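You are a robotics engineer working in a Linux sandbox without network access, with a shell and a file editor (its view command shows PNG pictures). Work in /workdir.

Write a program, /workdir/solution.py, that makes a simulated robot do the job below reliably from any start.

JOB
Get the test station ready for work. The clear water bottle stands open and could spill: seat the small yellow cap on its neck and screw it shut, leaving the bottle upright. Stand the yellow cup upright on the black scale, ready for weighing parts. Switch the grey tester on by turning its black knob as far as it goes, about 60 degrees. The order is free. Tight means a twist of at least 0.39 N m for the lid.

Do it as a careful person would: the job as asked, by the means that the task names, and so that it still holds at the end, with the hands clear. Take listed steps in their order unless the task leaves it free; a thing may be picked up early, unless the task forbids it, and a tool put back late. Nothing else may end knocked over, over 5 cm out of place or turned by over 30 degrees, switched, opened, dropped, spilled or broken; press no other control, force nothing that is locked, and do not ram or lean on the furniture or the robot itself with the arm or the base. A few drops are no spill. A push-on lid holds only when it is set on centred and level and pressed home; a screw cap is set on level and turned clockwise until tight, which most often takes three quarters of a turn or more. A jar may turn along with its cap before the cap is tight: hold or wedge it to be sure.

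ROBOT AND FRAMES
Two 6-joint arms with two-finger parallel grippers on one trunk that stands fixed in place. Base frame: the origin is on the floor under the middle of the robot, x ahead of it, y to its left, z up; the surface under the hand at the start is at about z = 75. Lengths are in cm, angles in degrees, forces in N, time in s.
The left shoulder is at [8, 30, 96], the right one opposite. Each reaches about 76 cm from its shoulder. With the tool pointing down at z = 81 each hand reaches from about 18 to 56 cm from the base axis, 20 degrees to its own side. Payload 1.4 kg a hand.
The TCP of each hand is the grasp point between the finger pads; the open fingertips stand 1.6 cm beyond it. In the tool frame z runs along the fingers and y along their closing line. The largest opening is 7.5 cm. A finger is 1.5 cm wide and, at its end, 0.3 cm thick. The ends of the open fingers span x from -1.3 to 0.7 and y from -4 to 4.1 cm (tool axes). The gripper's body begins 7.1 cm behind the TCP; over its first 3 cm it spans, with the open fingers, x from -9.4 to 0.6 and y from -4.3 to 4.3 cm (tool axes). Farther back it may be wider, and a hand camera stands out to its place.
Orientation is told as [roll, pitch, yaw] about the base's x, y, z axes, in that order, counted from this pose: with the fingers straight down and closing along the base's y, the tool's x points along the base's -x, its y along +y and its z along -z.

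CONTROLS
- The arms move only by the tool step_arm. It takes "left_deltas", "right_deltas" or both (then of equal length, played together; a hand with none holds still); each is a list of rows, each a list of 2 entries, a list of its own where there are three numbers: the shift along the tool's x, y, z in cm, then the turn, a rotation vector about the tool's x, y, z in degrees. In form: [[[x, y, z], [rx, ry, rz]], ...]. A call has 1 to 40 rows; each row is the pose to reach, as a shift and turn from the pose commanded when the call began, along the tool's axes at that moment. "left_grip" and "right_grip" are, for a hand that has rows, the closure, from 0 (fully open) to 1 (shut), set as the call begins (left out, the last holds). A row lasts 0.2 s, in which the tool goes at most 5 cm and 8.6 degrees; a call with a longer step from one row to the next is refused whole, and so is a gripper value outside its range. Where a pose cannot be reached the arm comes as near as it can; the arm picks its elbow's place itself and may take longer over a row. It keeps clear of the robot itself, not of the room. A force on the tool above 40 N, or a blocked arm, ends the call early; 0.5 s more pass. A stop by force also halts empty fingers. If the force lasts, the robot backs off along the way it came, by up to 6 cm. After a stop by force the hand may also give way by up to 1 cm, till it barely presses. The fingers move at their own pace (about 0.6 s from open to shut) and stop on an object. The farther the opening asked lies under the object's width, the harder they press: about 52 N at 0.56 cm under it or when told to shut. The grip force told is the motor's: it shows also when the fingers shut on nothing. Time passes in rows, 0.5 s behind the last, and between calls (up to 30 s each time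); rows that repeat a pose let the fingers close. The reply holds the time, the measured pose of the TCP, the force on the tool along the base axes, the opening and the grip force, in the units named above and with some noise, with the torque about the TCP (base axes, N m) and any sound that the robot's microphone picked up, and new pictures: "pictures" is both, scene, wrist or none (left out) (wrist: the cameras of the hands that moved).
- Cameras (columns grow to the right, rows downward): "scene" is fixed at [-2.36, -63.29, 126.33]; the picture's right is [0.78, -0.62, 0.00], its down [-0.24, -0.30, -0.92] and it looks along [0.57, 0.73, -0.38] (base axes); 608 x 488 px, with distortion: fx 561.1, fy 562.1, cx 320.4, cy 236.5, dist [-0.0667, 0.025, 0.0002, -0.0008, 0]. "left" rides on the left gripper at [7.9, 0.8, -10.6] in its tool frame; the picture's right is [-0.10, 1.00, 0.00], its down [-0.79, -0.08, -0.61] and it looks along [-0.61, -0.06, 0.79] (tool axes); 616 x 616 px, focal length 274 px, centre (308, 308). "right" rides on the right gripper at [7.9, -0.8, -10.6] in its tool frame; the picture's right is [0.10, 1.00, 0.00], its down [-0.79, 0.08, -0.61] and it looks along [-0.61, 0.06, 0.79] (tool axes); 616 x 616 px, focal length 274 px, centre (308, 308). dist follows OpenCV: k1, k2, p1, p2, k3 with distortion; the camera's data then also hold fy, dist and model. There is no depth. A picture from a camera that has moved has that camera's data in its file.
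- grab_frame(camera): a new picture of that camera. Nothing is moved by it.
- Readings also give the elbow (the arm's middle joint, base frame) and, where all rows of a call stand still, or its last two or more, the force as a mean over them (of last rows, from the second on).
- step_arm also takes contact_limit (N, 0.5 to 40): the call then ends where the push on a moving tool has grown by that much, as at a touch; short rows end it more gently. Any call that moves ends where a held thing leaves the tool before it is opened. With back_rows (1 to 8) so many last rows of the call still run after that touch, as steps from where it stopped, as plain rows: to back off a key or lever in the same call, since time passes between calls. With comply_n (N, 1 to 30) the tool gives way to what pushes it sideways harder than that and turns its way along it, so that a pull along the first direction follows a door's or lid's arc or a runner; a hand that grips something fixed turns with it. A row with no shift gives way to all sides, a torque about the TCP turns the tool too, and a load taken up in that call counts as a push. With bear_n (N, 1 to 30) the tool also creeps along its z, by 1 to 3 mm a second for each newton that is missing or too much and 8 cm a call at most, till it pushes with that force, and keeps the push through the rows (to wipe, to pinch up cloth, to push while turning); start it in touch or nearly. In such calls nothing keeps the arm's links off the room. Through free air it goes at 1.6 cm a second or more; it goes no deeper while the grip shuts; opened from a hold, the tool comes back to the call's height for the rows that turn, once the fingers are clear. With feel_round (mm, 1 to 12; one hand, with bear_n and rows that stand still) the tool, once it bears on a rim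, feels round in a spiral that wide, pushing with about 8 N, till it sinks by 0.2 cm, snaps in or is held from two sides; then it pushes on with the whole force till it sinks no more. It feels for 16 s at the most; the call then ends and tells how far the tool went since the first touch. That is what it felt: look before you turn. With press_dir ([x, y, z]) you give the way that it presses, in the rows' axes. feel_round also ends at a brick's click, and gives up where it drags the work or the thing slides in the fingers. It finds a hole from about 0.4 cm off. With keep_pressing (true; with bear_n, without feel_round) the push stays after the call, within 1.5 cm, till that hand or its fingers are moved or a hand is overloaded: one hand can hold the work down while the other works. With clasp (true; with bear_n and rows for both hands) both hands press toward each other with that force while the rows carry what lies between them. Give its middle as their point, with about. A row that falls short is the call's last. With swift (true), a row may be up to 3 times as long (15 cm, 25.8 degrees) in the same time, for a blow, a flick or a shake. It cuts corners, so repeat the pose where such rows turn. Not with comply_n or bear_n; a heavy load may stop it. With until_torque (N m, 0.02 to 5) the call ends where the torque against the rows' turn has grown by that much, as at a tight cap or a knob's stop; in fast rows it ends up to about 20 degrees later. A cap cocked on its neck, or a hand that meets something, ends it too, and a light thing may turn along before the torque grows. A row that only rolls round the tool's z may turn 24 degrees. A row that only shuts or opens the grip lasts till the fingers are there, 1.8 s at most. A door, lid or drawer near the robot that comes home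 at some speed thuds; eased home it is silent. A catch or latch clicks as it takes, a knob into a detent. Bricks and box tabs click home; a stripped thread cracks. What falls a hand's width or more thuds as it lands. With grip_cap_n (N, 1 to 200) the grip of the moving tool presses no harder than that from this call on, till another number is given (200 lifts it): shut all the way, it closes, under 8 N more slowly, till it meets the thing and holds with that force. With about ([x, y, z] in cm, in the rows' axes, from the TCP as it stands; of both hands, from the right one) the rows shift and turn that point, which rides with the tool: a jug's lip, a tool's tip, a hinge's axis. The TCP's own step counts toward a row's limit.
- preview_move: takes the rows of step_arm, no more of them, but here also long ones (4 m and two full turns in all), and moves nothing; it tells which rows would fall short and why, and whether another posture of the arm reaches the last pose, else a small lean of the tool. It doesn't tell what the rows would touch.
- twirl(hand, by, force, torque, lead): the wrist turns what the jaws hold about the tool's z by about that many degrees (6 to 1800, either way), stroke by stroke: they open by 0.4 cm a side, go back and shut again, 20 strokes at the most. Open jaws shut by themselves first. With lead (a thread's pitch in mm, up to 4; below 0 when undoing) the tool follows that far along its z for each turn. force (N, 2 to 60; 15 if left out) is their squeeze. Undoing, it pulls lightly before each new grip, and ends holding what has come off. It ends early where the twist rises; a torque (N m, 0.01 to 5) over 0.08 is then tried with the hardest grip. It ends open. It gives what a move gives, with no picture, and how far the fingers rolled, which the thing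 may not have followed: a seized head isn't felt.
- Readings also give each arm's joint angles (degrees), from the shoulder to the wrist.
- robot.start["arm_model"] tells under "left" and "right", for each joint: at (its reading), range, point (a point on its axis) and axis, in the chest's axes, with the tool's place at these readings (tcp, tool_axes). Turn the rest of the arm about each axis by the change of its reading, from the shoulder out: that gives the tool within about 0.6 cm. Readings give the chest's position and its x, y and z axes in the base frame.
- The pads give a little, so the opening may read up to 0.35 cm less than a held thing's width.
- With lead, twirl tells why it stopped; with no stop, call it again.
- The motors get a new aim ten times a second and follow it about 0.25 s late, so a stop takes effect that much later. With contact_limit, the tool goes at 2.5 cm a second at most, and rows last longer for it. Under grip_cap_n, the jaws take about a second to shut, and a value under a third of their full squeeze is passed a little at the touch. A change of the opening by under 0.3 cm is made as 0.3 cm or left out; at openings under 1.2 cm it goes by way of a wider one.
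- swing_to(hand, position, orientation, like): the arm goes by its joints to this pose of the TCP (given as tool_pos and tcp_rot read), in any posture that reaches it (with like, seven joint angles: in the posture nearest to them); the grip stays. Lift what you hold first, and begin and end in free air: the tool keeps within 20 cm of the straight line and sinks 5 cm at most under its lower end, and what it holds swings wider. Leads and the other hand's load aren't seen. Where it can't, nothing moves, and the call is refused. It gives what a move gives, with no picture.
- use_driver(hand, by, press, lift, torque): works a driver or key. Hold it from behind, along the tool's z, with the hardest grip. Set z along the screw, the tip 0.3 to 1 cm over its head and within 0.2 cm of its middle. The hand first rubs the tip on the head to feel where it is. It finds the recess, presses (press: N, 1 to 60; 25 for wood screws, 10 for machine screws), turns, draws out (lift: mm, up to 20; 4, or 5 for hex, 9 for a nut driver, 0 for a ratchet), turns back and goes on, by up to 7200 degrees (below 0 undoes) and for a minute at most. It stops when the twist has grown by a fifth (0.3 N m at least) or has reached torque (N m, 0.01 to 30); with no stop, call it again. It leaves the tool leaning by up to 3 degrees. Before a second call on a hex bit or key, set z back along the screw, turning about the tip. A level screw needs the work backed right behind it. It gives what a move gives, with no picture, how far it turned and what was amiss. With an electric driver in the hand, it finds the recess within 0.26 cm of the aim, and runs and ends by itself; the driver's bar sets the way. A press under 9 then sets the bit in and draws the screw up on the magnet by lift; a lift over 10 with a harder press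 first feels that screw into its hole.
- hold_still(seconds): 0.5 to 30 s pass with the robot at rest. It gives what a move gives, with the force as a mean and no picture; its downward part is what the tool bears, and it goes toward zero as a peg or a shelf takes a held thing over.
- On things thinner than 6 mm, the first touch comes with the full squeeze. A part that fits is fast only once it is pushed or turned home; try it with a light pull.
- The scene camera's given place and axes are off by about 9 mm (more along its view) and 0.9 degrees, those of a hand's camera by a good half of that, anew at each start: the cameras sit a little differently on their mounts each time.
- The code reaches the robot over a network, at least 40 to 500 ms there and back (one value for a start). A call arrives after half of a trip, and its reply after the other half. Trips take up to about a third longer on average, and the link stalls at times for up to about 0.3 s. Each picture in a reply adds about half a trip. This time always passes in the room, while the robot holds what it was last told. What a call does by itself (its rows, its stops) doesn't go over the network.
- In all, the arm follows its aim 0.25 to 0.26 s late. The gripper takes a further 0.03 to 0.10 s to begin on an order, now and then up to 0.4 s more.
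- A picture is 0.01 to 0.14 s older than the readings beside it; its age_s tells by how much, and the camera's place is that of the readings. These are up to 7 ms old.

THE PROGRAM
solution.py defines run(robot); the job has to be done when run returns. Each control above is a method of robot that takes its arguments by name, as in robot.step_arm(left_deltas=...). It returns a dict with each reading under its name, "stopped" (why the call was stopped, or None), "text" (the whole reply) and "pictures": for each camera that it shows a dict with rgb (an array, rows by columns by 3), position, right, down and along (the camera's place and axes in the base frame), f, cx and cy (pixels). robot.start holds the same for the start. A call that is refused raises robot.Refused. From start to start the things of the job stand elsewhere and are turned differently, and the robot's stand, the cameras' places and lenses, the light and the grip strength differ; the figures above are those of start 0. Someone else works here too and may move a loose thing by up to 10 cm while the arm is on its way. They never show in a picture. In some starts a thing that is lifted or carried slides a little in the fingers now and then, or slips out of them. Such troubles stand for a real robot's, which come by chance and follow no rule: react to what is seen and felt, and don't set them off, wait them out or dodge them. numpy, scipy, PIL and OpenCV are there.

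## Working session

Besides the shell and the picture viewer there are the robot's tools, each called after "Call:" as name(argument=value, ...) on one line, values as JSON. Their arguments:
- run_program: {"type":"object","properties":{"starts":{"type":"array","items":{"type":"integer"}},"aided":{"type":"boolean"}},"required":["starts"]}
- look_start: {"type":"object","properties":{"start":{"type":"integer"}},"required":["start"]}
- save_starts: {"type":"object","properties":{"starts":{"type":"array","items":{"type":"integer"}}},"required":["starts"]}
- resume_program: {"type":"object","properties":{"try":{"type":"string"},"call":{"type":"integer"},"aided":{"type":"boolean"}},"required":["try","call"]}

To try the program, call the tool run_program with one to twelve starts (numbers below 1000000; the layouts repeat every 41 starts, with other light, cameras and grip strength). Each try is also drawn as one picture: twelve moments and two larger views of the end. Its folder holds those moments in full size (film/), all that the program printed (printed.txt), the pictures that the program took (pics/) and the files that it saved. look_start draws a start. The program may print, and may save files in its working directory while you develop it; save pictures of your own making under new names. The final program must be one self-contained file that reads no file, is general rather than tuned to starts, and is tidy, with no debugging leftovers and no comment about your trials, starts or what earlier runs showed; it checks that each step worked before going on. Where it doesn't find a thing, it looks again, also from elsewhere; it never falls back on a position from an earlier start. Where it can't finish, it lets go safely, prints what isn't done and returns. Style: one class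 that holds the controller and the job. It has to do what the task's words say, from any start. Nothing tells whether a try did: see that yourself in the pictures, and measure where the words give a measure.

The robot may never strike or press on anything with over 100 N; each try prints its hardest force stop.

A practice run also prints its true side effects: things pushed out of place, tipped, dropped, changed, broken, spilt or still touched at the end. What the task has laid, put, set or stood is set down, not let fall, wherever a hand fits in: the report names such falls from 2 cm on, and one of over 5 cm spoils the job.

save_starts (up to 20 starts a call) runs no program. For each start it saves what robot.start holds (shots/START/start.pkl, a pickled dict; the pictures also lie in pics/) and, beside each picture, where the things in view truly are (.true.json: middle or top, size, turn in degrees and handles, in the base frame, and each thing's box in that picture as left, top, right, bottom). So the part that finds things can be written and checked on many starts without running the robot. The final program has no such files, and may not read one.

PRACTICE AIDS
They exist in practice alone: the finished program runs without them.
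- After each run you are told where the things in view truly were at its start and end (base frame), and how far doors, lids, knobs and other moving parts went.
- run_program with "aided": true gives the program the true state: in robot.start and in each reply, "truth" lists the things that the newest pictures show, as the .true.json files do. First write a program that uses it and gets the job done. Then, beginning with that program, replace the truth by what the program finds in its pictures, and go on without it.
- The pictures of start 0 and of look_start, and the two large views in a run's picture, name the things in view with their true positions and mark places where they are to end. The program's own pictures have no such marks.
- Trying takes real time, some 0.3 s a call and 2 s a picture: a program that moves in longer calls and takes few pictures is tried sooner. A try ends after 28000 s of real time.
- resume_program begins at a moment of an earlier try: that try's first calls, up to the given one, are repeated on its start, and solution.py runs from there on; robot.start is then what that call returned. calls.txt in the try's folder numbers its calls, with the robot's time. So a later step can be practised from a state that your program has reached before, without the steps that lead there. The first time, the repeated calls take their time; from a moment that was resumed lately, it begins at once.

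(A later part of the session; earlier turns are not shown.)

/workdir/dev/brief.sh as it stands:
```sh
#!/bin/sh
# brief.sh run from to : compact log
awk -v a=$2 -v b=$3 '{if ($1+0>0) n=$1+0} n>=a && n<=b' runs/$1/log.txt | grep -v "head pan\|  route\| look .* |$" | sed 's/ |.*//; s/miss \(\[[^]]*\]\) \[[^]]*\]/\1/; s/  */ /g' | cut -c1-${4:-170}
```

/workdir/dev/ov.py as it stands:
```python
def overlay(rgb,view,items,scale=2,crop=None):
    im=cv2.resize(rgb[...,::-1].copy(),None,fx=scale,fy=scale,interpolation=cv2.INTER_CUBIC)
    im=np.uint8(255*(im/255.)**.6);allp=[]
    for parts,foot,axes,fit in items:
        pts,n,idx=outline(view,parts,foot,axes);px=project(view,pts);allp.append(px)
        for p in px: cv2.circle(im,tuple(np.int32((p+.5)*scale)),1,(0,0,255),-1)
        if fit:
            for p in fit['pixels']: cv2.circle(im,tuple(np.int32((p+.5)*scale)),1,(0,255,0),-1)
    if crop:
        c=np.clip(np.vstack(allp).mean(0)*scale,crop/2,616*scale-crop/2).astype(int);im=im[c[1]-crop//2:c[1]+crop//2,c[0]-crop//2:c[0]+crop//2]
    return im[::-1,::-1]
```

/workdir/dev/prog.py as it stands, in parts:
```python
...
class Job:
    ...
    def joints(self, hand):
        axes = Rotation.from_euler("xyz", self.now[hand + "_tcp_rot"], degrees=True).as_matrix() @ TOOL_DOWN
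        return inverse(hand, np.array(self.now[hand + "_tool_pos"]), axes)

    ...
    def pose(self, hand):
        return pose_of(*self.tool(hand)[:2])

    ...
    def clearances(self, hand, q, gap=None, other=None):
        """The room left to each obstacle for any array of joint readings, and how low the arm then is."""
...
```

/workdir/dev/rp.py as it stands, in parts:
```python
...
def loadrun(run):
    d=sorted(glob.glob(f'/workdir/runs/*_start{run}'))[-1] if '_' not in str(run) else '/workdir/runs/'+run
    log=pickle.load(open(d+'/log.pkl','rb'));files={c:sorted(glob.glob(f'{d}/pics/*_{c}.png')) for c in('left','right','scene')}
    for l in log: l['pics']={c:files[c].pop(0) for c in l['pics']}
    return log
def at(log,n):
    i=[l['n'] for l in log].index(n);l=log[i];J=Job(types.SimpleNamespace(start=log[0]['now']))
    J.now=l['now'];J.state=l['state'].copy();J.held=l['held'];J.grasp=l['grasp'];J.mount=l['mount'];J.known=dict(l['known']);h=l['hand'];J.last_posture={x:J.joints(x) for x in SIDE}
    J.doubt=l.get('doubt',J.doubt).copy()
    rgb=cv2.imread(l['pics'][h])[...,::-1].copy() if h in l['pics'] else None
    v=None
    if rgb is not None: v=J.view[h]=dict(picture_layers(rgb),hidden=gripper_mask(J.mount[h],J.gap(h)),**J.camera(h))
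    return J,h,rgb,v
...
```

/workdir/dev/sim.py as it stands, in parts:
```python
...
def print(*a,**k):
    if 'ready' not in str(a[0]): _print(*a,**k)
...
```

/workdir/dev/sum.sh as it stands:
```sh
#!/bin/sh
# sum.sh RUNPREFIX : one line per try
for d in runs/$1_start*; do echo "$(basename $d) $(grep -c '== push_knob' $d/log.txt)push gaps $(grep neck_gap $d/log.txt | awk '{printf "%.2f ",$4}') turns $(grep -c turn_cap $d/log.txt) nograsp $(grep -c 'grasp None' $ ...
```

Call:
run_program(starts=[275,280,257,4101,4103,4105], aided=true)

```text
start 275: the program ran to its end; ended at 383 s after 175 calls; force stops 1, the hardest at 40 N; side effects: none; picture: runs/038_start275/film.png
truly, at the start (base frame, cm): plastic cup middle [40.2, -10.5, 80.0], turned -134.0 degrees; bench scale pan top [65.8, 3.0, 76.8], turned -90.0 degrees; tester power knob middle [62.1, 22.8, 79.0], turned to 0.0 degrees (shut 0.0, open 60.0); water bottle middle [24.3, 14.4, 85.6], turned 91.0 degrees; lid middle [35.0, 34.0, 75.6], turned -90.0 degrees; thin wire end middle [34.7, 39.8, 75.1], turned -79.0 degrees; ink pad middle [53.0, -37.2, 75.8], turned -90.0 degrees; batch card middle [52.0, -24.0, 75.1], turned -86.0 degrees; plug block middle [51.7, 38.8, 75.7], turned -91.0 degrees; plug block middle [55.3, 39.3, 75.4], turned -86.0 degrees; black wire middle [52.4, 46.1, 75.3]; plug block middle [59.4, 38.8, 75.4], turned -91.0 degrees; red wire middle [54.1, 46.4, 75.3]; test switch lever middle [50.0, -9.9, 75.3], turned to -0.0 degrees (shut 0.0, open 16.0); switch wire middle [33.6, 52.3, 75.1]; test switch middle [50.0, -8.5, 75.3], turned -90.0 degrees
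truly, at the end (base frame, cm): plastic cup middle [66.3, 3.5, 81.8], turned -133.0 degrees; bench scale pan top [65.8, 3.0, 76.8], turned -90.0 degrees; tester power knob middle [62.1, 22.8, 79.0], turned to 60.0 degrees (shut 0.0, open 60.0); water bottle middle [24.4, 14.6, 85.6], turned 91.0 degrees; switch wire middle [33.6, 52.3, 75.1]; micro switch middle [30.0, 58.5, 75.3], turned -90.0 degrees; ink pad middle [53.0, -37.2, 75.8], turned -90.0 degrees; micro switch middle [36.1, 58.2, 75.4], turned -91.0 degrees; plug block middle [51.7, 38.8, 75.7], turned -91.0 degrees; black wire middle [52.4, 46.1, 75.3]; plug block middle [55.3, 39.3, 75.4], turned -86.0 degrees; red wire middle [54.1, 46.4, 75.3]; batch card middle [52.0, -24.0, 75.1], turned -86.0 degrees; ferrite core middle [53.1, 54.0, 75.7], turned -87.0 degrees; rear wire end of the test switch middle [51.8, 19.8, 75.1], turned 86.0 degrees; plug block middle [59.4, 38.8, 75.4], turned -91.0 degrees
truly, parts that move: tester power knob turns from 0 (shut) to 60 (open) degrees: 0 at the start, 0 to 60 on the way, 60 at the end; test switch lever turns from 0 (shut) to 16 (open) degrees: -0 at the start, -0 to -0 on the way, -0 at the end; first switch lever turns from 0 (shut) to 16 (open) degrees: -0 at the start, -0 to -0 on the way, -0 at the end; bench scale tare button slides from 0 (shut) to 2 (open) mm: -0 at the start, -0 to -0 on the way, -0 at the end; tenth switch lever turns from 0 (shut) to 16 (open) degrees: -0 at the start, -0 to -0 on the way, -0 at the end
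Trouble: the left arm was stopped: stopped in row 8 (left hand): the force on the tool passed its limit at 40 N (the readings are from after the stop); the commanded pose is now the measured one.
The test station is ready.

start 280: the program ran to its end; ended at 323 s after 146 calls; force stops 0; side effects: none; picture: runs/038_start280/film.png
truly, at the start (base frame, cm): plastic cup middle [47.1, -21.0, 80.0], turned -158.0 degrees; bench scale pan top [80.8, -12.0, 76.8], turned -90.0 degrees; tester power knob middle [77.1, 7.8, 79.0], turned to 0.0 degrees (shut 0.0, open 60.0); water bottle middle [38.7, -6.8, 85.6], turned 55.0 degrees; switch wire middle [48.6, 37.3, 75.1]; first switch lever middle [45.0, 42.1, 75.3], turned to -0.0 degrees (shut 0.0, open 16.0); micro switch middle [45.0, 43.5, 75.3], turned -90.0 degrees; lid middle [50.0, 19.0, 75.6], turned -90.0 degrees; micro switch middle [51.1, 43.2, 75.4], turned -91.0 degrees; test switch middle [65.0, -23.5, 75.3], turned -90.0 degrees; switch wire middle [48.2, 55.3, 75.1]; switch wire middle [52.0, 54.4, 75.2]; plug block middle [66.7, 23.8, 75.7], turned -91.0 degrees; black wire middle [67.4, 31.1, 75.3]; switch wire middle [50.8, 55.7, 75.3]; batch card middle [67.0, -39.0, 75.1], turned -86.0 degrees
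truly, at the end (base frame, cm): plastic cup middle [77.5, -12.5, 81.8], turned -178.0 degrees; bench scale pan top [80.8, -12.0, 76.8], turned -90.0 degrees; tester power knob middle [77.1, 7.8, 79.0], turned to 59.2 degrees (shut 0.0, open 60.0); water bottle middle [39.1, -6.7, 85.6], turned 52.0 degrees; micro switch middle [45.0, 43.5, 75.3], turned -90.0 degrees; lid middle [39.1, -6.7, 96.0], turned -33.0 degrees; switch wire middle [48.6, 37.3, 75.1]; micro switch middle [51.1, 43.2, 75.4], turned -91.0 degrees; switch wire middle [48.2, 55.3, 75.1]; switch wire middle [50.8, 55.7, 75.3]; switch wire middle [52.0, 54.4, 75.2]
truly, parts that move: tester power knob turns from 0 (shut) to 60 (open) degrees: 0 at the start, 0 to 60 on the way, 59.2 at the end; first switch lever turns from 0 (shut) to 16 (open) degrees: -0 at the start, -0 to -0 on the way, -0 at the end; bench scale tare button slides from 0 (shut) to 2 (open) mm: -0 at the start, -0 to -0 on the way, -0 at the end; tenth switch lever turns from 0 (shut) to 16 (open) degrees: -0 at the start, -0 to -0 on the way, -0 at the end; test switch lever turns from 0 (shut) to 16 (open) degrees: -0 at the start, -0 to -0 on the way, -0 at the end
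The test station is ready.

start 257: the program ran to its end; ended at 424 s after 182 calls; force stops 1, the hardest at 40 N; side effects: none; picture: runs/038_start257/film.png
truly, at the start (base frame, cm): plastic cup middle [43.2, -3.6, 80.0], turned 76.0 degrees; bench scale pan top [59.3, -26.7, 76.8], turned -135.0 degrees; tester power knob middle [70.7, -10.1, 79.0], turned to 0.0 degrees (shut 0.0, open 60.0); water bottle middle [52.3, 7.6, 85.6], turned -50.0 degrees; test switch lever middle [39.0, -24.7, 75.3], turned to -0.0 degrees (shut 0.0, open 16.0); test switch middle [39.9, -23.7, 75.3], turned -135.0 degrees; marker pen middle [46.0, -36.1, 75.9], turned -50.0 degrees; bench scale tare button middle [48.0, -23.3, 76.9], slid to -0.0 (shut 0.0, open 0.2); rubber stamp middle [40.3, -43.1, 78.9], turned -125.0 degrees; batch card middle [30.4, -36.1, 75.1], turned -131.0 degrees; bench scale middle [58.0, -25.5, 75.9], turned -135.0 degrees; switch wire middle [50.7, -14.2, 75.1]; switch wire middle [49.4, -12.9, 75.1]; sponge middle [34.6, -53.0, 76.6]; lid middle [59.4, 17.0, 75.6], turned -135.0 degrees; ink pad middle [21.8, -46.1, 75.8], turned -135.0 degrees
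truly, at the end (base frame, cm): plastic cup middle [60.2, -26.7, 81.8], turned 48.0 degrees; bench scale pan top [59.3, -26.7, 76.8], turned -135.0 degrees; tester power knob middle [70.7, -10.1, 79.0], turned to 60.0 degrees (shut 0.0, open 60.0); water bottle middle [52.2, 7.5, 85.6], turned -55.0 degrees; rubber stamp middle [40.3, -43.1, 78.9], turned -125.0 degrees; batch card middle [30.4, -36.1, 75.1], turned -131.0 degrees; ink pad middle [21.8, -46.1, 75.8], turned -135.0 degrees; sponge middle [34.6, -53.0, 76.6]; marker pen middle [46.0, -36.1, 75.9], turned -50.0 degrees; test switch lever middle [39.0, -24.7, 75.3], turned to -0.0 degrees (shut 0.0, open 16.0); test switch middle [39.9, -23.7, 75.3], turned -135.0 degrees; bench scale tare button middle [48.0, -23.3, 76.9], slid to -0.0 (shut 0.0, open 0.2); pliers middle [20.4, -57.6, 75.8], turned -40.0 degrees; lid middle [52.2, 7.5, 96.0], turned 14.0 degrees; bench scale middle [58.0, -25.5, 75.9], turned -135.0 degrees; parts bin middle [58.3, -56.9, 81.2], turned -135.0 degrees
truly, parts that move: tester power knob turns from 0 (shut) to 60 (open) degrees: 0 at the start, 0 to 60 on the way, 60 at the end; test switch lever turns from 0 (shut) to 16 (open) degrees: -0 at the start, -0 to -0 on the way, -0 at the end; bench scale tare button slides from 0 (shut) to 2 (open) mm: -0 at the start, -0 to -0 on the way, -0 at the end
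Trouble: the left arm was stopped: stopped in row 7 (right hand): the force on the tool passed its limit at 40 N (the readings are from after the stop); the commanded pose is now the measured one.
The test station is ready.

start 4101: the program ran to its end; ended at 368 s after 145 calls; force stops 0; side effects: none; picture: runs/038_start4101/film.png
truly, at the start (base frame, cm): plastic cup middle [34.6, -2.1, 80.0], turned 1.0 degrees; bench scale pan top [59.3, -26.7, 76.8], turned -135.0 degrees; tester power knob middle [70.7, -10.1, 79.0], turned to 0.0 degrees (shut 0.0, open 60.0); water bottle middle [55.4, 4.6, 85.6], turned 165.0 degrees; test switch lever middle [39.0, -24.7, 75.3], turned to -0.0 degrees (shut 0.0, open 16.0); test switch middle [39.9, -23.7, 75.3], turned -135.0 degrees; marker pen middle [46.0, -36.1, 75.9], turned -50.0 degrees; bench scale tare button middle [48.0, -23.3, 76.9], slid to -0.0 (shut 0.0, open 0.2); rubber stamp middle [40.3, -43.1, 78.9], turned -125.0 degrees; batch card middle [30.4, -36.1, 75.1], turned -131.0 degrees; bench scale middle [58.0, -25.5, 75.9], turned -135.0 degrees; switch wire middle [50.7, -14.2, 75.1]; switch wire middle [49.4, -12.9, 75.1]; sponge middle [34.6, -53.0, 76.6]; lid middle [59.4, 17.0, 75.6], turned -135.0 degrees; ink pad middle [21.8, -46.1, 75.8], turned -135.0 degrees
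truly, at the end (base frame, cm): plastic cup middle [59.8, -26.8, 81.8], turned -45.0 degrees; bench scale pan top [59.3, -26.7, 76.8], turned -135.0 degrees; tester power knob middle [70.7, -10.1, 79.0], turned to 60.0 degrees (shut 0.0, open 60.0); water bottle middle [55.5, 4.5, 85.6], turned 164.0 degrees; rubber stamp middle [40.3, -43.1, 78.9], turned -125.0 degrees; batch card middle [30.4, -36.1, 75.1], turned -131.0 degrees; ink pad middle [21.8, -46.1, 75.8], turned -135.0 degrees; sponge middle [34.6, -53.0, 76.6]; marker pen middle [46.0, -36.1, 75.9], turned -50.0 degrees; test switch lever middle [39.0, -24.7, 75.3], turned to -0.0 degrees (shut 0.0, open 16.0); test switch middle [39.9, -23.7, 75.3], turned -135.0 degrees; pliers middle [20.4, -57.6, 75.8], turned -40.0 degrees; bench scale tare button middle [48.0, -23.3, 76.9], slid to -0.0 (shut 0.0, open 0.2); bench scale middle [58.0, -25.5, 75.9], turned -135.0 degrees; parts bin middle [58.3, -56.9, 81.2], turned -135.0 degrees; switch wire middle [50.7, -14.2, 75.1]
truly, parts that move: tester power knob turns from 0 (shut) to 60 (open) degrees: 0 at the start, 0 to 60 on the way, 60 at the end; test switch lever turns from 0 (shut) to 16 (open) degrees: -0 at the start, -0 to -0 on the way, -0 at the end; bench scale tare button slides from 0 (shut) to 2 (open) mm: -0 at the start, -0 to -0 on the way, -0 at the end
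solution.py:712: RuntimeWarning: Mean of empty slice.
  sight = fit["foot"] + fit["points"].mean(0) - self.camera(hand)["place"]
  ret = um.true_divide(
The test station is ready.

start 4103: the program ran to its end; ended at 312 s after 147 calls; force stops 0; side effects: none; picture: runs/038_start4103/film.png
truly, at the start (base frame, cm): plastic cup middle [36.6, -16.8, 80.0], turned -119.0 degrees; bench scale pan top [62.8, -23.2, 76.8], turned -135.0 degrees; tester power knob middle [74.2, -6.6, 79.0], turned to 0.0 degrees (shut 0.0, open 60.0); water bottle middle [47.9, 10.5, 85.6], turned 111.0 degrees; batch card middle [33.9, -32.5, 75.1], turned -131.0 degrees; rubber stamp middle [43.8, -39.6, 78.9], turned -125.0 degrees; test switch lever middle [42.5, -21.2, 75.3], turned to -0.0 degrees (shut 0.0, open 16.0); marker pen middle [49.5, -32.5, 75.9], turned -50.0 degrees; test switch middle [43.5, -20.2, 75.3], turned -135.0 degrees; bench scale tare button middle [51.5, -19.7, 76.9], slid to -0.0 (shut 0.0, open 0.2); sponge middle [38.2, -49.5, 76.6]; ink pad middle [25.3, -42.6, 75.8], turned -135.0 degrees; bench scale middle [61.5, -21.9, 75.9], turned -135.0 degrees; switch wire middle [54.2, -10.7, 75.1]; switch wire middle [52.9, -9.4, 75.1]; lid middle [62.9, 20.5, 75.6], turned -135.0 degrees
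truly, at the end (base frame, cm): plastic cup middle [63.5, -23.3, 81.8], turned -140.0 degrees; bench scale pan top [62.8, -23.2, 76.8], turned -135.0 degrees; tester power knob middle [74.2, -6.6, 79.0], turned to 60.0 degrees (shut 0.0, open 60.0); water bottle middle [47.4, 10.0, 85.6], turned 96.0 degrees; ink pad middle [25.3, -42.6, 75.8], turned -135.0 degrees; batch card middle [33.9, -32.5, 75.1], turned -131.0 degrees; rubber stamp middle [43.8, -39.6, 78.9], turned -125.0 degrees; sponge middle [38.2, -49.5, 76.6]; pliers middle [24.0, -54.0, 75.8], turned -40.0 degrees; lid middle [47.4, 10.0, 96.0], turned -37.0 degrees; marker pen middle [49.5, -32.5, 75.9], turned -50.0 degrees; test switch lever middle [42.5, -21.2, 75.3], turned to -0.0 degrees (shut 0.0, open 16.0); test switch middle [43.5, -20.2, 75.3], turned -135.0 degrees; bench scale tare button middle [51.5, -19.7, 76.9], slid to -0.0 (shut 0.0, open 0.2); parts bin middle [49.1, -66.1, 81.2], turned -135.0 degrees; parts bin middle [61.9, -53.4, 81.2], turned -135.0 degrees
truly, parts that move: tester power knob turns from 0 (shut) to 60 (open) degrees: 0 at the start, 0 to 60 on the way, 60 at the end; test switch lever turns from 0 (shut) to 16 (open) degrees: -0 at the start, -0 to -0 on the way, -0 at the end; bench scale tare button slides from 0 (shut) to 2 (open) mm: -0 at the start, -0 to -0 on the way, -0 at the end; first switch lever turns from 0 (shut) to 16 (open) degrees: -0 at the start, -0 to -0 on the way, -0 at the end
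The test station is ready.

start 4105: the program ran to its end; ended at 335 s after 147 calls; force stops 0; side effects: none; picture: runs/038_start4105/film.png
truly, at the start (base frame, cm): plastic cup middle [31.7, -14.3, 80.0], turned -67.0 degrees; bench scale pan top [66.3, -26.7, 76.8], turned -135.0 degrees; tester power knob middle [77.7, -10.1, 79.0], turned to 0.0 degrees (shut 0.0, open 60.0); water bottle middle [58.2, 4.2, 85.6], turned 75.0 degrees; batch card middle [37.5, -36.1, 75.1], turned -131.0 degrees; test switch lever middle [46.0, -24.7, 75.3], turned to -0.0 degrees (shut 0.0, open 16.0); test switch middle [47.0, -23.7, 75.3], turned -135.0 degrees; rubber stamp middle [47.4, -43.1, 78.9], turned -125.0 degrees; marker pen middle [53.0, -36.1, 75.9], turned -50.0 degrees; bench scale tare button middle [55.1, -23.3, 76.9], slid to -0.0 (shut 0.0, open 0.2); ink pad middle [28.8, -46.1, 75.8], turned -135.0 degrees; sponge middle [41.7, -53.0, 76.6]; switch wire middle [56.4, -12.9, 75.1]; switch wire middle [57.8, -14.2, 75.1]; bench scale middle [65.1, -25.5, 75.9], turned -135.0 degrees; lid middle [66.5, 17.0, 75.6], turned -135.0 degrees
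truly, at the end (base frame, cm): plastic cup middle [67.3, -26.7, 81.8], turned -108.0 degrees; bench scale pan top [66.3, -26.7, 76.8], turned -135.0 degrees; tester power knob middle [77.7, -10.1, 79.0], turned to 60.0 degrees (shut 0.0, open 60.0); water bottle middle [58.3, 4.2, 85.6], turned 74.0 degrees; ink pad middle [28.8, -46.1, 75.8], turned -135.0 degrees; batch card middle [37.5, -36.1, 75.1], turned -131.0 degrees; rubber stamp middle [47.4, -43.1, 78.9], turned -125.0 degrees; sponge middle [41.7, -53.0, 76.6]; pliers middle [27.5, -57.6, 75.8], turned -40.0 degrees; test switch lever middle [46.0, -24.7, 75.3], turned to -0.0 degrees (shut 0.0, open 16.0); test switch middle [47.0, -23.7, 75.3], turned -135.0 degrees; marker pen middle [53.0, -36.1, 75.9], turned -50.0 degrees; bench scale tare button middle [55.1, -23.3, 76.9], slid to -0.0 (shut 0.0, open 0.2); lid middle [58.3, 4.2, 96.0], turned -27.0 degrees
truly, parts that move: tester power knob turns from 0 (shut) to 60 (open) degrees: 0 at the start, 0 to 60 on the way, 60 at the end; test switch lever turns from 0 (shut) to 16 (open) degrees: -0 at the start, -0 to -0 on the way, -0 at the end; bench scale tare button slides from 0 (shut) to 2 (open) mm: -0 at the start, -0 to -0 on the way, -0 at the end; top bench pedestal drawer slides from 0 (shut) to 455 (open) mm: 0 at the start, 0 to 0 on the way, 0 at the end; tenth switch lever turns from 0 (shut) to 16 (open) degrees: -0 at the start, -0 to -0 on the way, -0 at the end; first switch lever turns from 0 (shut) to 16 (open) degrees: -0 at the start, -0 to -0 on the way, -0 at the end
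The test station is ready.
```

```bash
cd /workdir; dev/sum.sh 038; n=$(grep -B3 '!!' runs/038_start275/log.txt | grep -o '^[0-9]*' | tail -1); dev/brief.sh 038_start275 $((n-10)) $((n+4)) 230
```

```text
038_start257 1push gaps 0.52 0.40 0.24  turns 4 nograsp 5 reach 1 veto 0 !! drive the left arm was stopped: stopped in row 7 (right hand): the force on the tool passed its limit at 40; cpu 24 calls 182
038_start275 1push gaps 0.52 0.44 0.24  turns 4 nograsp 0 reach 0 veto 1 !! drive the left arm was stopped: stopped in row 8 (left hand): the force on the tool passed its limit at 40 ; cpu 25 calls 175
038_start280 1push gaps 0.48 0.40 0.24  turns 4 nograsp 0 reach 0 veto 0  cpu 20 calls 146
038_start4101 1push gaps 0.52 0.40 0.20  turns 4 nograsp 1 reach 0 veto 0  cpu 23 calls 145
038_start4103 1push gaps 0.48 0.40 0.20  turns 4 nograsp 1 reach 0 veto 0  cpu 22 calls 147
038_start4105 1push gaps 0.56 0.44 0.24  turns 4 nograsp 0 reach 0 veto 0  cpu 20 calls 147
47 123s grip l 0.0 -> 0.0 0.1
48 128s go l [44.4 27.2 95.3 -3.8 43.1 -51.2] [-0.12 -0.05 -0.24] F [0 0 2] Tz 0.0 0.06 gap 0.0 
49 132s go l [55.4 28.1 83.3 -21.9 64.8 -84.9] [0.04 -0.01 -0.03] F [1 -1 1] Tz 0.03 0.06 gap 0.0 
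50 look l tester[0.02 0.17]
50 knob_angle 0.1s 1.0 0.0
== push_knob left 1 [-22. 65. -85.] 0.2
51 look l tester[0.02 0.17]
52 136s go l [58.8 26.9 81.6 -21.9 65.1 -84.8] [0. 0.1 -0.03] F [-3 0 2] Tz -0.06 0.08 gap 0.0 
53 look l tester[0.02 0.15]
54 139s go l [60.9 26.2 80.7 -22.1 65.2 -85. ] [-0.03 0.05 -0.09] F [-3 0 1] Tz -0.02 0.05 gap 0.0 
55 141s go l [60.9 25. 80.7 -21.8 65. -85.2] [-0.01 0.29 -0.1 ] F [2 1 -3] Tz -0.05 0.04 gap 0.0 
57 regain 0.0s None 
 TEXT 57 ['heard: click', 'stopped in row 8 (left hand): the force on the tool passed its limit at 40 N (the readings are from after the stop); the commanded pose is now the measured one']
!! drive the left arm was stopped: stopped in row 8 (left hand): the force on the tool passed its limit at 40 N (the readings are from after the stop); the commanded pose is now the measured one
58 146s go l [59. 25. 81. -22. 65. -85.1] [-0.07 -0.04 -0.16] F [3 -1 -3] Tz 0.08 -0.01 gap 0.0 
59 148s go l [55.5 28.2 83.2 -21.9 64.8 -85.1] [0.01 0.03 -0.12] F [3 0 -5] Tz 0.07 0.01 gap 0.0 
== switch_on
 plan no arm reaches the knob 5.5 
 left 1 [-22. 65. -85.]
60 150s grip l 0.0 -> 0.0 0.0
61 look l tester[0.02 0.15]
61 knob_angle 0.1s 61.0 60.0
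== weigh_cup
 plan no arm can take the cup to the 0.7 
 right [-0.1 3.4 9.6 0. 55.1 -5.7] 29.7
```

```bash
cd /workdir; n=$(grep -B3 '!!' runs/038_start257/log.txt | grep -o '^[0-9]*' | tail -1); dev/brief.sh 038_start257 $((n-22)) $((n+4)) 230
```

```text
79 look r bottle[0.02 -0.09]
 true cap [52.0, 7.6, 100.2] -73.0 0 
80 look l neck[0.02 -0.09]
 true cap [52.0, 7.6, 100.2] -73.0 0 
81 210s go r [44.4 4.5 86.8 20.7 85.3 0.2] [-0. -0. 0.11] F [-2 -1 2] Tz -0.06 -0.01 gap 7.5 
82 look r
 true cap [52.0, 7.6, 100.2] -73.0 0 
83 look l neck[0.02 -0.09]
 true cap [52.0, 7.6, 100.2] -73.0 0 
84 217s go r [52.3 7.5 85.8 21.2 84.8 0.1] [-0. -0. -0.16] F [-2 0 0] Tz -0.04 0.0 gap 7.5 
85 218s go r [52.2 7.5 85.9 20.9 85.1 -0.3] [-0.08 0.01 -0.05] F [-2 -2 2] Tz 0.04 0.01 gap 7.5 
86 220s grip r 0.0 -> 5.88 40.4
== seat_cap left -20.902428749686674 -85.90242874968668
87 allowed 0.0s True 
88 222s go l [51.6 7.9 101.1 -20.6 51.7 0.1] [0.03 0.16 -0.12] F [4 -2 1] Tz -0.02 0.03 gap 3.06 
89 223s go l [51.5 7.7 101.1 -20.7 51.7 0.1] [-0.07 -0.03 -0.03] F [4 -1 1] Tz -0.05 0.05 gap 3.06 
90 look l neck[0.09 0.02]
 true cap [52.0, 7.6, 100.1] -73.0 0 
 true bottle [52.2, 7.6, 85.7] -50.0 0 
90 grasp cap sup [0.95] [0.55] centre [0.25 -0.27 1.19] was [0.26 -0.29 1.17] true [0.45 0.03 1.05] turn [0.6 1.8 -1. ]
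91 227s go l [51.6 8.1 98.9 -21. 51.4 0.1] [-0.11 -0.09 -0.12] F [0 -1 2] Tz 0.02 0.07 gap 3.06 
92 228s go l [51.6 8.2 98.6 -20.9 51.5 0.1] [-0.08 0.01 -0.34] F [-1 -1 1] Tz 0.03 0.08 gap 3.06 
93 230s go l [51.9 8.3 99.1 -20.3 52.4 0.4] [0.19 0.13 0.08] F [1 -1 0] Tz 0.01 0.01 gap 3.06 
94 231s go l [51.7 8.1 99.1 -20.9 52.2 -0.2] [0.02 -0.1 0.24] F [3 -1 -1] Tz -0.02 0.06 gap 3.06 
95 look l neck[0.11 0.01]
 true cap [52.2, 7.9, 98.1] -73.0 1 
 true bottle [52.2, 7.6, 85.7] -51.0 0 
95 grasp None
96 237s go l [50.5 8.7 98.1 -20.7 61.4 0.3] [-0.16 0.14 -0.31] F [4 -2 1] Tz 0.01 0.03 gap 3.06 
97 238s go l [50.5 8.7 98.1 -20.7 61.5 0.2] [-0.13 0.03 -0.18] F [3 0 0] Tz -0.03 0.07 gap 3.06 
98 240s go l [50.7 8.6 98.3 -20.8 62.2 0.1] [0.05 -0.02 0.07] F [4 -1 0] Tz 0.0 0.04 gap 3.06 
99 242s go l [50.7 8.5 97.7 -20.9 62.3 -0.1] [0.05 -0.06 0.15] F [-3 1 0] Tz -0.02 0.03 gap 3.06 
101 regain 0.0s None 
 TEXT 101 ['stopped in row 7 (right hand): the force on the tool passed its limit at 40 N (the readings are from after the stop); the commanded pose is now the measured one']
!! drive the left arm was stopped: stopped in row 7 (right hand): the force on the tool passed its limit at 40 N (the readings are from after the stop); the commanded pose is now the measured one
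102 248s go l [51.5 7.6 101.1 -21.2 51.8 -0.3] [-0.1 -0.12 -0.1 ] F [-6 4 -2] Tz -0.07 0.06 gap 3.06 
== let_go right
103 249s grip r 7.5 -> 7.5 0.1
104 253s go r [44.2 4.5 86.7 20.9 85. -0.1] [-0.1 -0.07 0.02] F [3 2 -2] Tz 0.04 0.01 gap 7.5 
105 look l bottle[0.18 -0.02] scale[0.05 -0.02] cup[0.05 -0.19]
 true cap [52.0, 7.4, 100.1] -73.0 1 
105 grasp None
== close_bottle
 plan the bottle is not within reach 4.9 
 left 51.9 21.0 -20.8 -85.8
```

```bash
cd /workdir; export OMP_NUM_THREADS=1; cat > /tmp/f.py <<'EOF'
exec(open('/workdir/dev/rp.py').read())
log=loadrun(sys.argv[1])
for l in log:
    if int(sys.argv[2])<=l['n']<=int(sys.argv[3]):
        J,h,_,_=at(log,l['n']);n=l['now']
        room=J.clearances(h,J.joints(h))[0]
        print(l['n'],h[0],J.pose('left').round(1),J.pose('right').round(1),'FL',np.round(n['left_ft_force']),'FR',np.round(n['right_ft_force']),n['right_torque'],'arm',room['arm'].round(1))
EOF
python3 /tmp/f.py 038_start257 86 103; dev/brief.sh 038_start257 105 135 200 | grep -v "go r\|look r"
```

```text
86 r [ 51.4   7.7 101.2 -21.   51.4   0.2] [52.2  7.6 85.9 20.8 85.2 -0.2] FL [ 3. -1.  0.] FR [-2. -3.  2.] [0.04, 0.03, 0.08] arm 5.4
88 l [ 51.6   7.9 101.1 -20.6  51.7   0.1] [52.3  7.5 85.9 20.7 85.2 -0.2] FL [ 4. -2.  1.] FR [-1. -3.  2.] [0.01, 0.12, 0.03] arm 5.5
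89 l [ 51.5   7.7 101.1 -20.7  51.7   0.1] [52.3  7.5 85.9 20.7 85.2 -0.2] FL [ 4. -1.  1.] FR [-2. -2.  2.] [-0.03, 0.14, 0.05] arm 5.4
90 l [ 51.5   7.7 101.1 -20.7  51.7   0.1] [52.3  7.5 85.9 20.7 85.2 -0.2] FL [ 5. -1.  2.] FR [-1. -1.  2.] [-0.04, 0.14, 0.05] arm 5.4
91 l [ 51.6   8.1  98.9 -21.   51.4   0.1] [52.3  7.5 85.9 20.7 85.2 -0.2] FL [-0. -1.  2.] FR [-2. -3.  2.] [0.0, 0.14, 0.07] arm 4.1
92 l [ 51.6   8.2  98.6 -20.9  51.5   0.1] [52.3  7.5 85.9 20.7 85.2 -0.2] FL [-1. -1.  1.] FR [-1. -2.  2.] [0.01, 0.14, 0.08] arm 4.0
93 l [ 51.9   8.3  99.1 -20.3  52.4   0.4] [52.3  7.5 85.9 20.7 85.2 -0.1] FL [ 1. -1. -0.] FR [-2. -2.  2.] [0.0, 0.09, 0.01] arm 4.5
94 l [ 51.7   8.1  99.1 -20.9  52.2  -0.2] [52.3  7.5 85.9 20.7 85.2 -0.1] FL [ 3. -1. -1.] FR [-1. -1.  3.] [-0.01, 0.11, 0.06] arm 4.3
95 l [ 51.7   8.1  99.1 -20.9  52.2  -0.2] [52.3  7.5 85.9 20.7 85.2 -0.1] FL [ 3. -0.  0.] FR [-2. -1.  2.] [0.0, 0.11, 0.02] arm 4.3
96 l [ 50.5   8.7  98.1 -20.7  61.4   0.3] [52.3  7.5 85.9 20.7 85.2 -0.1] FL [ 4. -2.  1.] FR [-2. -2.  2.] [-0.07, 0.14, 0.03] arm 3.4
97 l [ 50.5   8.7  98.1 -20.7  61.5   0.2] [52.3  7.5 85.9 20.6 85.2 -0.1] FL [ 3. -0. -0.] FR [-1. -2.  1.] [-0.01, 0.1, 0.07] arm 3.5
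98 l [ 50.7   8.6  98.3 -20.8  62.2   0.1] [52.3  7.5 85.9 20.7 85.2 -0.1] FL [ 4. -1. -0.] FR [-1. -1.  2.] [-0.01, 0.15, 0.04] arm 3.7
99 l [ 50.7   8.5  97.7 -20.9  62.3  -0.1] [52.3  7.5 85.9 20.7 85.2 -0. ] FL [-3.  1.  0.] FR [-2. -1.  1.] [0.03, 0.19, 0.03] arm 3.2
101 l [ 51.5   8.1  97.3 -21.1  61.8  -0.2] [52.3  7.5 85.9 20.7 85.1  0.3] FL [-1.  1. -0.] FR [-3. -3.  1.] [-0.04, -0.25, -0.03] arm 3.2
102 l [ 51.5   7.6 101.1 -21.2  51.8  -0.3] [52.3  7.6 85.9 20.8 85.2 -0.1] FL [-6.  4. -2.] FR [ 0. -1.  0.] [-0.03, 0.03, 0.06] arm 5.4
103 r [ 51.5   7.6 101.1 -21.1  51.9  -0.3] [52.3  7.6 85.9 20.7 85.2 -0.1] FL [-5.  3. -2.] FR [1. 0. 0.] [0.02, 0.01, -0.03] arm 5.7
105 look l bottle[0.18 -0.02] scale[0.05 -0.02] cup[0.05 -0.19]
 true cap [52.0, 7.4, 100.1] -73.0 1 
105 grasp None
== close_bottle
 plan the bottle is not within reach 4.9 
 left 51.9 21.0 -20.8 -85.8
107 look l neck[0.18 -0.02]
 true cap [52.1, 7.4, 100.2] -73.0 1 
== take right bottle [0. 0. 11. 0. 85. 0.] 21.011065668740734
108 264s grip r 7.5 -> 7.5 0.1
 true cap [52.1, 7.4, 100.2] -73.0 1 
111 look l neck[0.16 -0.02]
 true cap [52.1, 7.4, 100.2] -73.0 1 
 true cap [52.1, 7.3, 100.2] -73.0 1 
115 look l neck[0.15 -0.01]
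 true cap [52.1, 7.3, 100.2] -73.0 1 
118 286s grip r 0.0 -> 5.85 40.3
== seat_cap left -20.801665061936607 -85.8016650619366
119 allowed 0.0s True 
120 288s go l [51.9 8.2 101.1 -20.8 51.9 -0. ] [0.15 0.05 -0.09] F [-4 2 -2] Tz 0.02 -0.01 gap 3.06 
121 290s go l [51.9 8.1 101.4 -20.8 51.9 0.1] [0.09 -0.02 0.18] F [0 0 -2] Tz 0.05 0.07 gap 3.06 
122 292s go l [51.7 8.1 101.3 -20.8 51.6 0.2] [-0.07 -0.06 -0.01] F [1 0 0] Tz 0.0 0.01 gap 3.06 
123 look l neck[0.25 -0.01]
 true cap [52.3, 7.8, 100.1] -73.0 2 
 true bottle [52.2, 7.7, 85.7] -52.0 0 
123 grasp None
124 295s go l [51.7 8.2 98.9 -20.8 51.6 0. ] [-0.11 0. -0.17] F [0 0 2] Tz 0.02 0.01 gap 3.06 
125 296s go l [51.7 8.2 98.8 -20.8 51.5 0. ] [-0.06 0.06 -0.09] F [-1 0 0] Tz 0.03 0.01 gap 3.06 
126 298s go l [51.9 8.2 98.9 -20.9 52. -0.2] [0.07 0.01 0.02] F [0 0 2] Tz 0.02 0.04 gap 3.06 
127 look l neck[0.26 -0. ]
 true cap [52.4, 7.8, 97.8] -73.0 1 
 true bottle [52.2, 7.7, 85.7] -52.0 0 
127 grasp None
128 304s go l [50.7 8.6 98.3 -20.6 61.3 0.3] [-0.03 -0.08 -0.11] F [4 -1 0] Tz -0.05 0.02 gap 3.06 
129 306s go l [50.8 8.6 97.9 -21.2 62.4 -0.1] [0.05 -0.08 0.29] F [0 -1 4] Tz 0.03 0.01 gap 3.06 
130 312s go l [52.1 7.9 97.5 -21.6 52.7 -0.5] [0.45 -0.44 0.79] F [3 -2 1] Tz -0.05 0.05 gap 3.06 
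131 neck_gap 0.1s 0.52 
132 317s go l [52.5 8.3 97.3 -86.1 53.2 -1.4] [-0.01 -0.28 0.98] F [-8 0 -1] Tz 0.04 0.0 gap 3.06 
133 neck_gap 0.0s 0.4 
== tighten left 51.88602888477627 -20.801665061936607 -85.8016650619366
134 320s grip l 4.5 -> 4.45 0.1
135 look l neck[0.27 0.03]
 true cap [52.4, 7.7, 96.3] -136.0 1 
 true bottle [52.3, 7.7, 85.7] -52.0 1 
```

```bash
cd /workdir; export OMP_NUM_THREADS=1; cat dev/zoom.py; grep -h "grasp cap" runs/03[68]_start*/log.txt | sed 's/.*centre \[\([^]]*\)\].*true \[\([^]]*\)\].*/\1 \2/' | awk 'NF==6{printf "%.2f %.2f | %.2f %.2f %.2f\n",$2,$5,$1-$4,$2-$5,$3-$6}' | sort -n | awk 'NR%3==1' | column -c 200
```

```text
"""zoom.py RUN:CALL:NAME ... -> /tmp/k.png ; NAME fitted from the estimate (held things from the grasp)"""
exec(open('/workdir/dev/rp.py').read())
ims=[]
for a in sys.argv[1:]:
    run,n,name=a.split(':');log=loadrun(run);J,h,rgb,v=at(log,int(n))
    if J.held[h]==name and name!='neck':
        g=J.grasp[h];v=dict(v,place=J.mount[h][0],axes=J.mount[h][1]);foot,axes,give=-g[:3]@axes_of(g),axes_of(g).T,(6.,6.,6.)
    else: foot,axes,give=J.foot(name),about(2,J.heading(name)),(3.,3.,6.)
    exp=project(v,outline(v,SHAPES[name],foot,axes)[0]);c=exp.mean(0);half=max(45,np.ptp(exp,axis=0).max()*.75);Z=230/half
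    M=np.array([[Z,0,230-Z*c[0]],[0,Z,230-Z*c[1]]]);im=cv2.warpAffine(rgb,M,(460,460),flags=cv2.INTER_CUBIC)
    for x in exp: cv2.circle(im,tuple(np.int32(M@np.r_[x,1])),1,(0,255,255))
    for s in (0.6,2.0):
        f=fit_shape(v,SHAPES[name],foot,axes,s,give)
        if f is None: print(a,s,None);continue
        print(a,s,'trust',trust(name,f),'sup',f['support'],'shown',f['shown'],'d',f['foot']+f['axes']@SHAPES[name][0]['points'].mean(0)-foot-axes@SHAPES[name][0]['points'].mean(0),'turn',rotvec(f['axes']@axes.T))
        if s<1:
            for x in f['pixels']: cv2.circle(im,tuple(np.int32(M@np.r_[x,1])),2,(255,0,0),-1)
    cv2.putText(im,a,(4,14),0,0.5,(255,0,0));ims.append(im)
k=min(3,len(ims));ims+=[0*ims[0]]*(-len(ims)%k)
cv2.imwrite('/tmp/k.png',np.vstack([np.hstack(ims[i:i+k]) for i in range(0,len(ims),k)])[...,::-1])bash: column: command not found
```

```bash
cd /workdir; export OMP_NUM_THREADS=1; sed -i 's/f=fit_shape(v,SHAPES\[name\],foot,axes,s,give)/f=fit_shape(v,SHAPES[name],foot,axes,s,give,not(name=="cap" and J.held[h]==name))/' dev/zoom.py; grep "grasp" runs/038_start257/log.txt | cut -c1-150; grep -h "grasp cap" runs/03[68]_start*/log.txt | sed 's/.*centre \[\([^]]*\)\].*true \[\([^]]*\)\].*/\1 \2/' | awk 'NF==6{printf "%.2f/%.2f ",$2,$5}'; n=$(grep "grasp cap\|grasp None" runs/038_start257/log.txt | head -1 | cut -d' ' -f1); python3 dev/zoom.py 038_start257:$n:cap 038_start257:90:cap 038_start257:95:cap 038_start257:123:cap 038_start257:127:cap 038_start257:105:cap
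```

```text
48  grasp cup sup [0.98] [0.85] centre [3.15 3.08 3.44] was [3.14 3.24 3.47] true [3.17 2.95 3.52] turn [-2.1 -0.2 0.4]
50  grasp cup sup [1.] [0.85] centre [3.16 3.08 3.46] was [3.12 3.26 3.51] true [3.22 3.3 3.52] turn [-0.8 -0.8 2. ]
51  grasp cup sup [1.] [0.85] centre [3.16 3.09 3.46] was [3.12 3.26 3.51] true [3.17 3.31 3.61] turn [-2. -0.6 0.7]
72  grasp None
90  grasp cap sup [0.95] [0.55] centre [0.25 -0.27 1.19] was [0.26 -0.29 1.17] true [0.45 0.03 1.05] turn [0.6 1.8 -1. ]
95  grasp None
105  grasp None
123  grasp None
127  grasp None
0.43/-0.17 -0.18/-0.09 -0.29/-0.26 0.09/-0.14 -0.21/-0.26 -0.25/-0.24 -0.27/0.16 -0.33/0.16 0.04/-0.18 0.04/0.07 0.06/0.12 0.09/-0.21 0.01/-0.04 0.00/0.02 0.09/-0.23 0.10/0.06 0.04/-0.02 0.03/0.08 0.17/0.04 -0.05/0.07 0.14/0.01 0.07/0.02 -0.01/0.07 0.12/0.09 -0.00/0.03 0.06/0.00 0.06/-0.08 0.01/-0.06 0.07/0.02 -0.02/0.02 0.05/0.08 0.01/0.07 0.04/0.02 0.01/0.08 0.04/0.00 -0.04/-0.11 0.01/-0.03 0.04/-0.05 0.01/-0.08 -0.01/0.28 0.01/-0.01 0.01/-0.05 -0.01/-0.07 0.04/0.15 -0.01/0.18 0.12/0.21 0.04/-0.10 0.02/-0.06 -0.27/0.03 0.10/-0.13 -0.00/-0.02 -0.03/-0.08 0.02/-0.12 0.02/-0.10 0.11/-0.11 0.05/0.13 0.10/0.15 0.00/-0.28 0.01/-0.26 -0.07/-0.11 0.08/-0.08 0.08/-0.12 038_start257:72:cap 0.6 trust 0 sup [0.56] shown [0.68] d [-0.04 -0.47 -0.05] turn [ 2.02 -0.56 -2.43]
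038_start257:72:cap 2.0 trust 0 sup [0.65] shown [0.65] d [ 0.01 -0.31  0.  ] turn [ 1.11  1.88 -1.31]
038_start257:90:cap 0.6 trust 1 sup [0.95] shown [0.55] d [ 0.01 -0.31  0.  ] turn [ 0.65  1.75 -0.97]
038_start257:90:cap 2.0 trust 1 sup [1.] shown [0.55] d [ 0.02 -0.36  0.  ] turn [ 0.63  1.44 -0.98]
038_start257:95:cap 0.6 trust 0 sup [0.79] shown [0.7] d [-0.01 -0.01  0.  ] turn [ 0.8   1.73 -1.23]
038_start257:95:cap 2.0 trust 1 sup [0.82] shown [0.7] d [-0.01  0.01  0.  ] turn [ 1.35  1.73 -0.8 ]
038_start257:123:cap 0.6 trust 0 sup [0.71] shown [0.7] d [ 0.04 -0.03  0.04] turn [-0.93  3.78  0.92]
038_start257:123:cap 2.0 trust 0 sup [0.73] shown [0.65] d [ 0.12 -0.11  0.11] turn [-1.34  8.88  1.34]
038_start257:127:cap 0.6 trust 0 sup [0.69] shown [0.65] d [ 0.04 -0.16  0.03] turn [-1.24  3.24  0.71]
038_start257:127:cap 2.0 trust 0 sup [0.73] shown [0.65] d [ 0.13 -0.14  0.11] turn [-1.41  8.91  1.41]
038_start257:105:cap 0.6 trust 0 sup [0.73] shown [0.55] d [0.08 0.07 0.08] turn [-0.08  5.52  0.18]
038_start257:105:cap 2.0 trust 0 sup [0.73] shown [0.65] d [ 0.13 -0.11  0.12] turn [-1.49  9.37  1.38]
```

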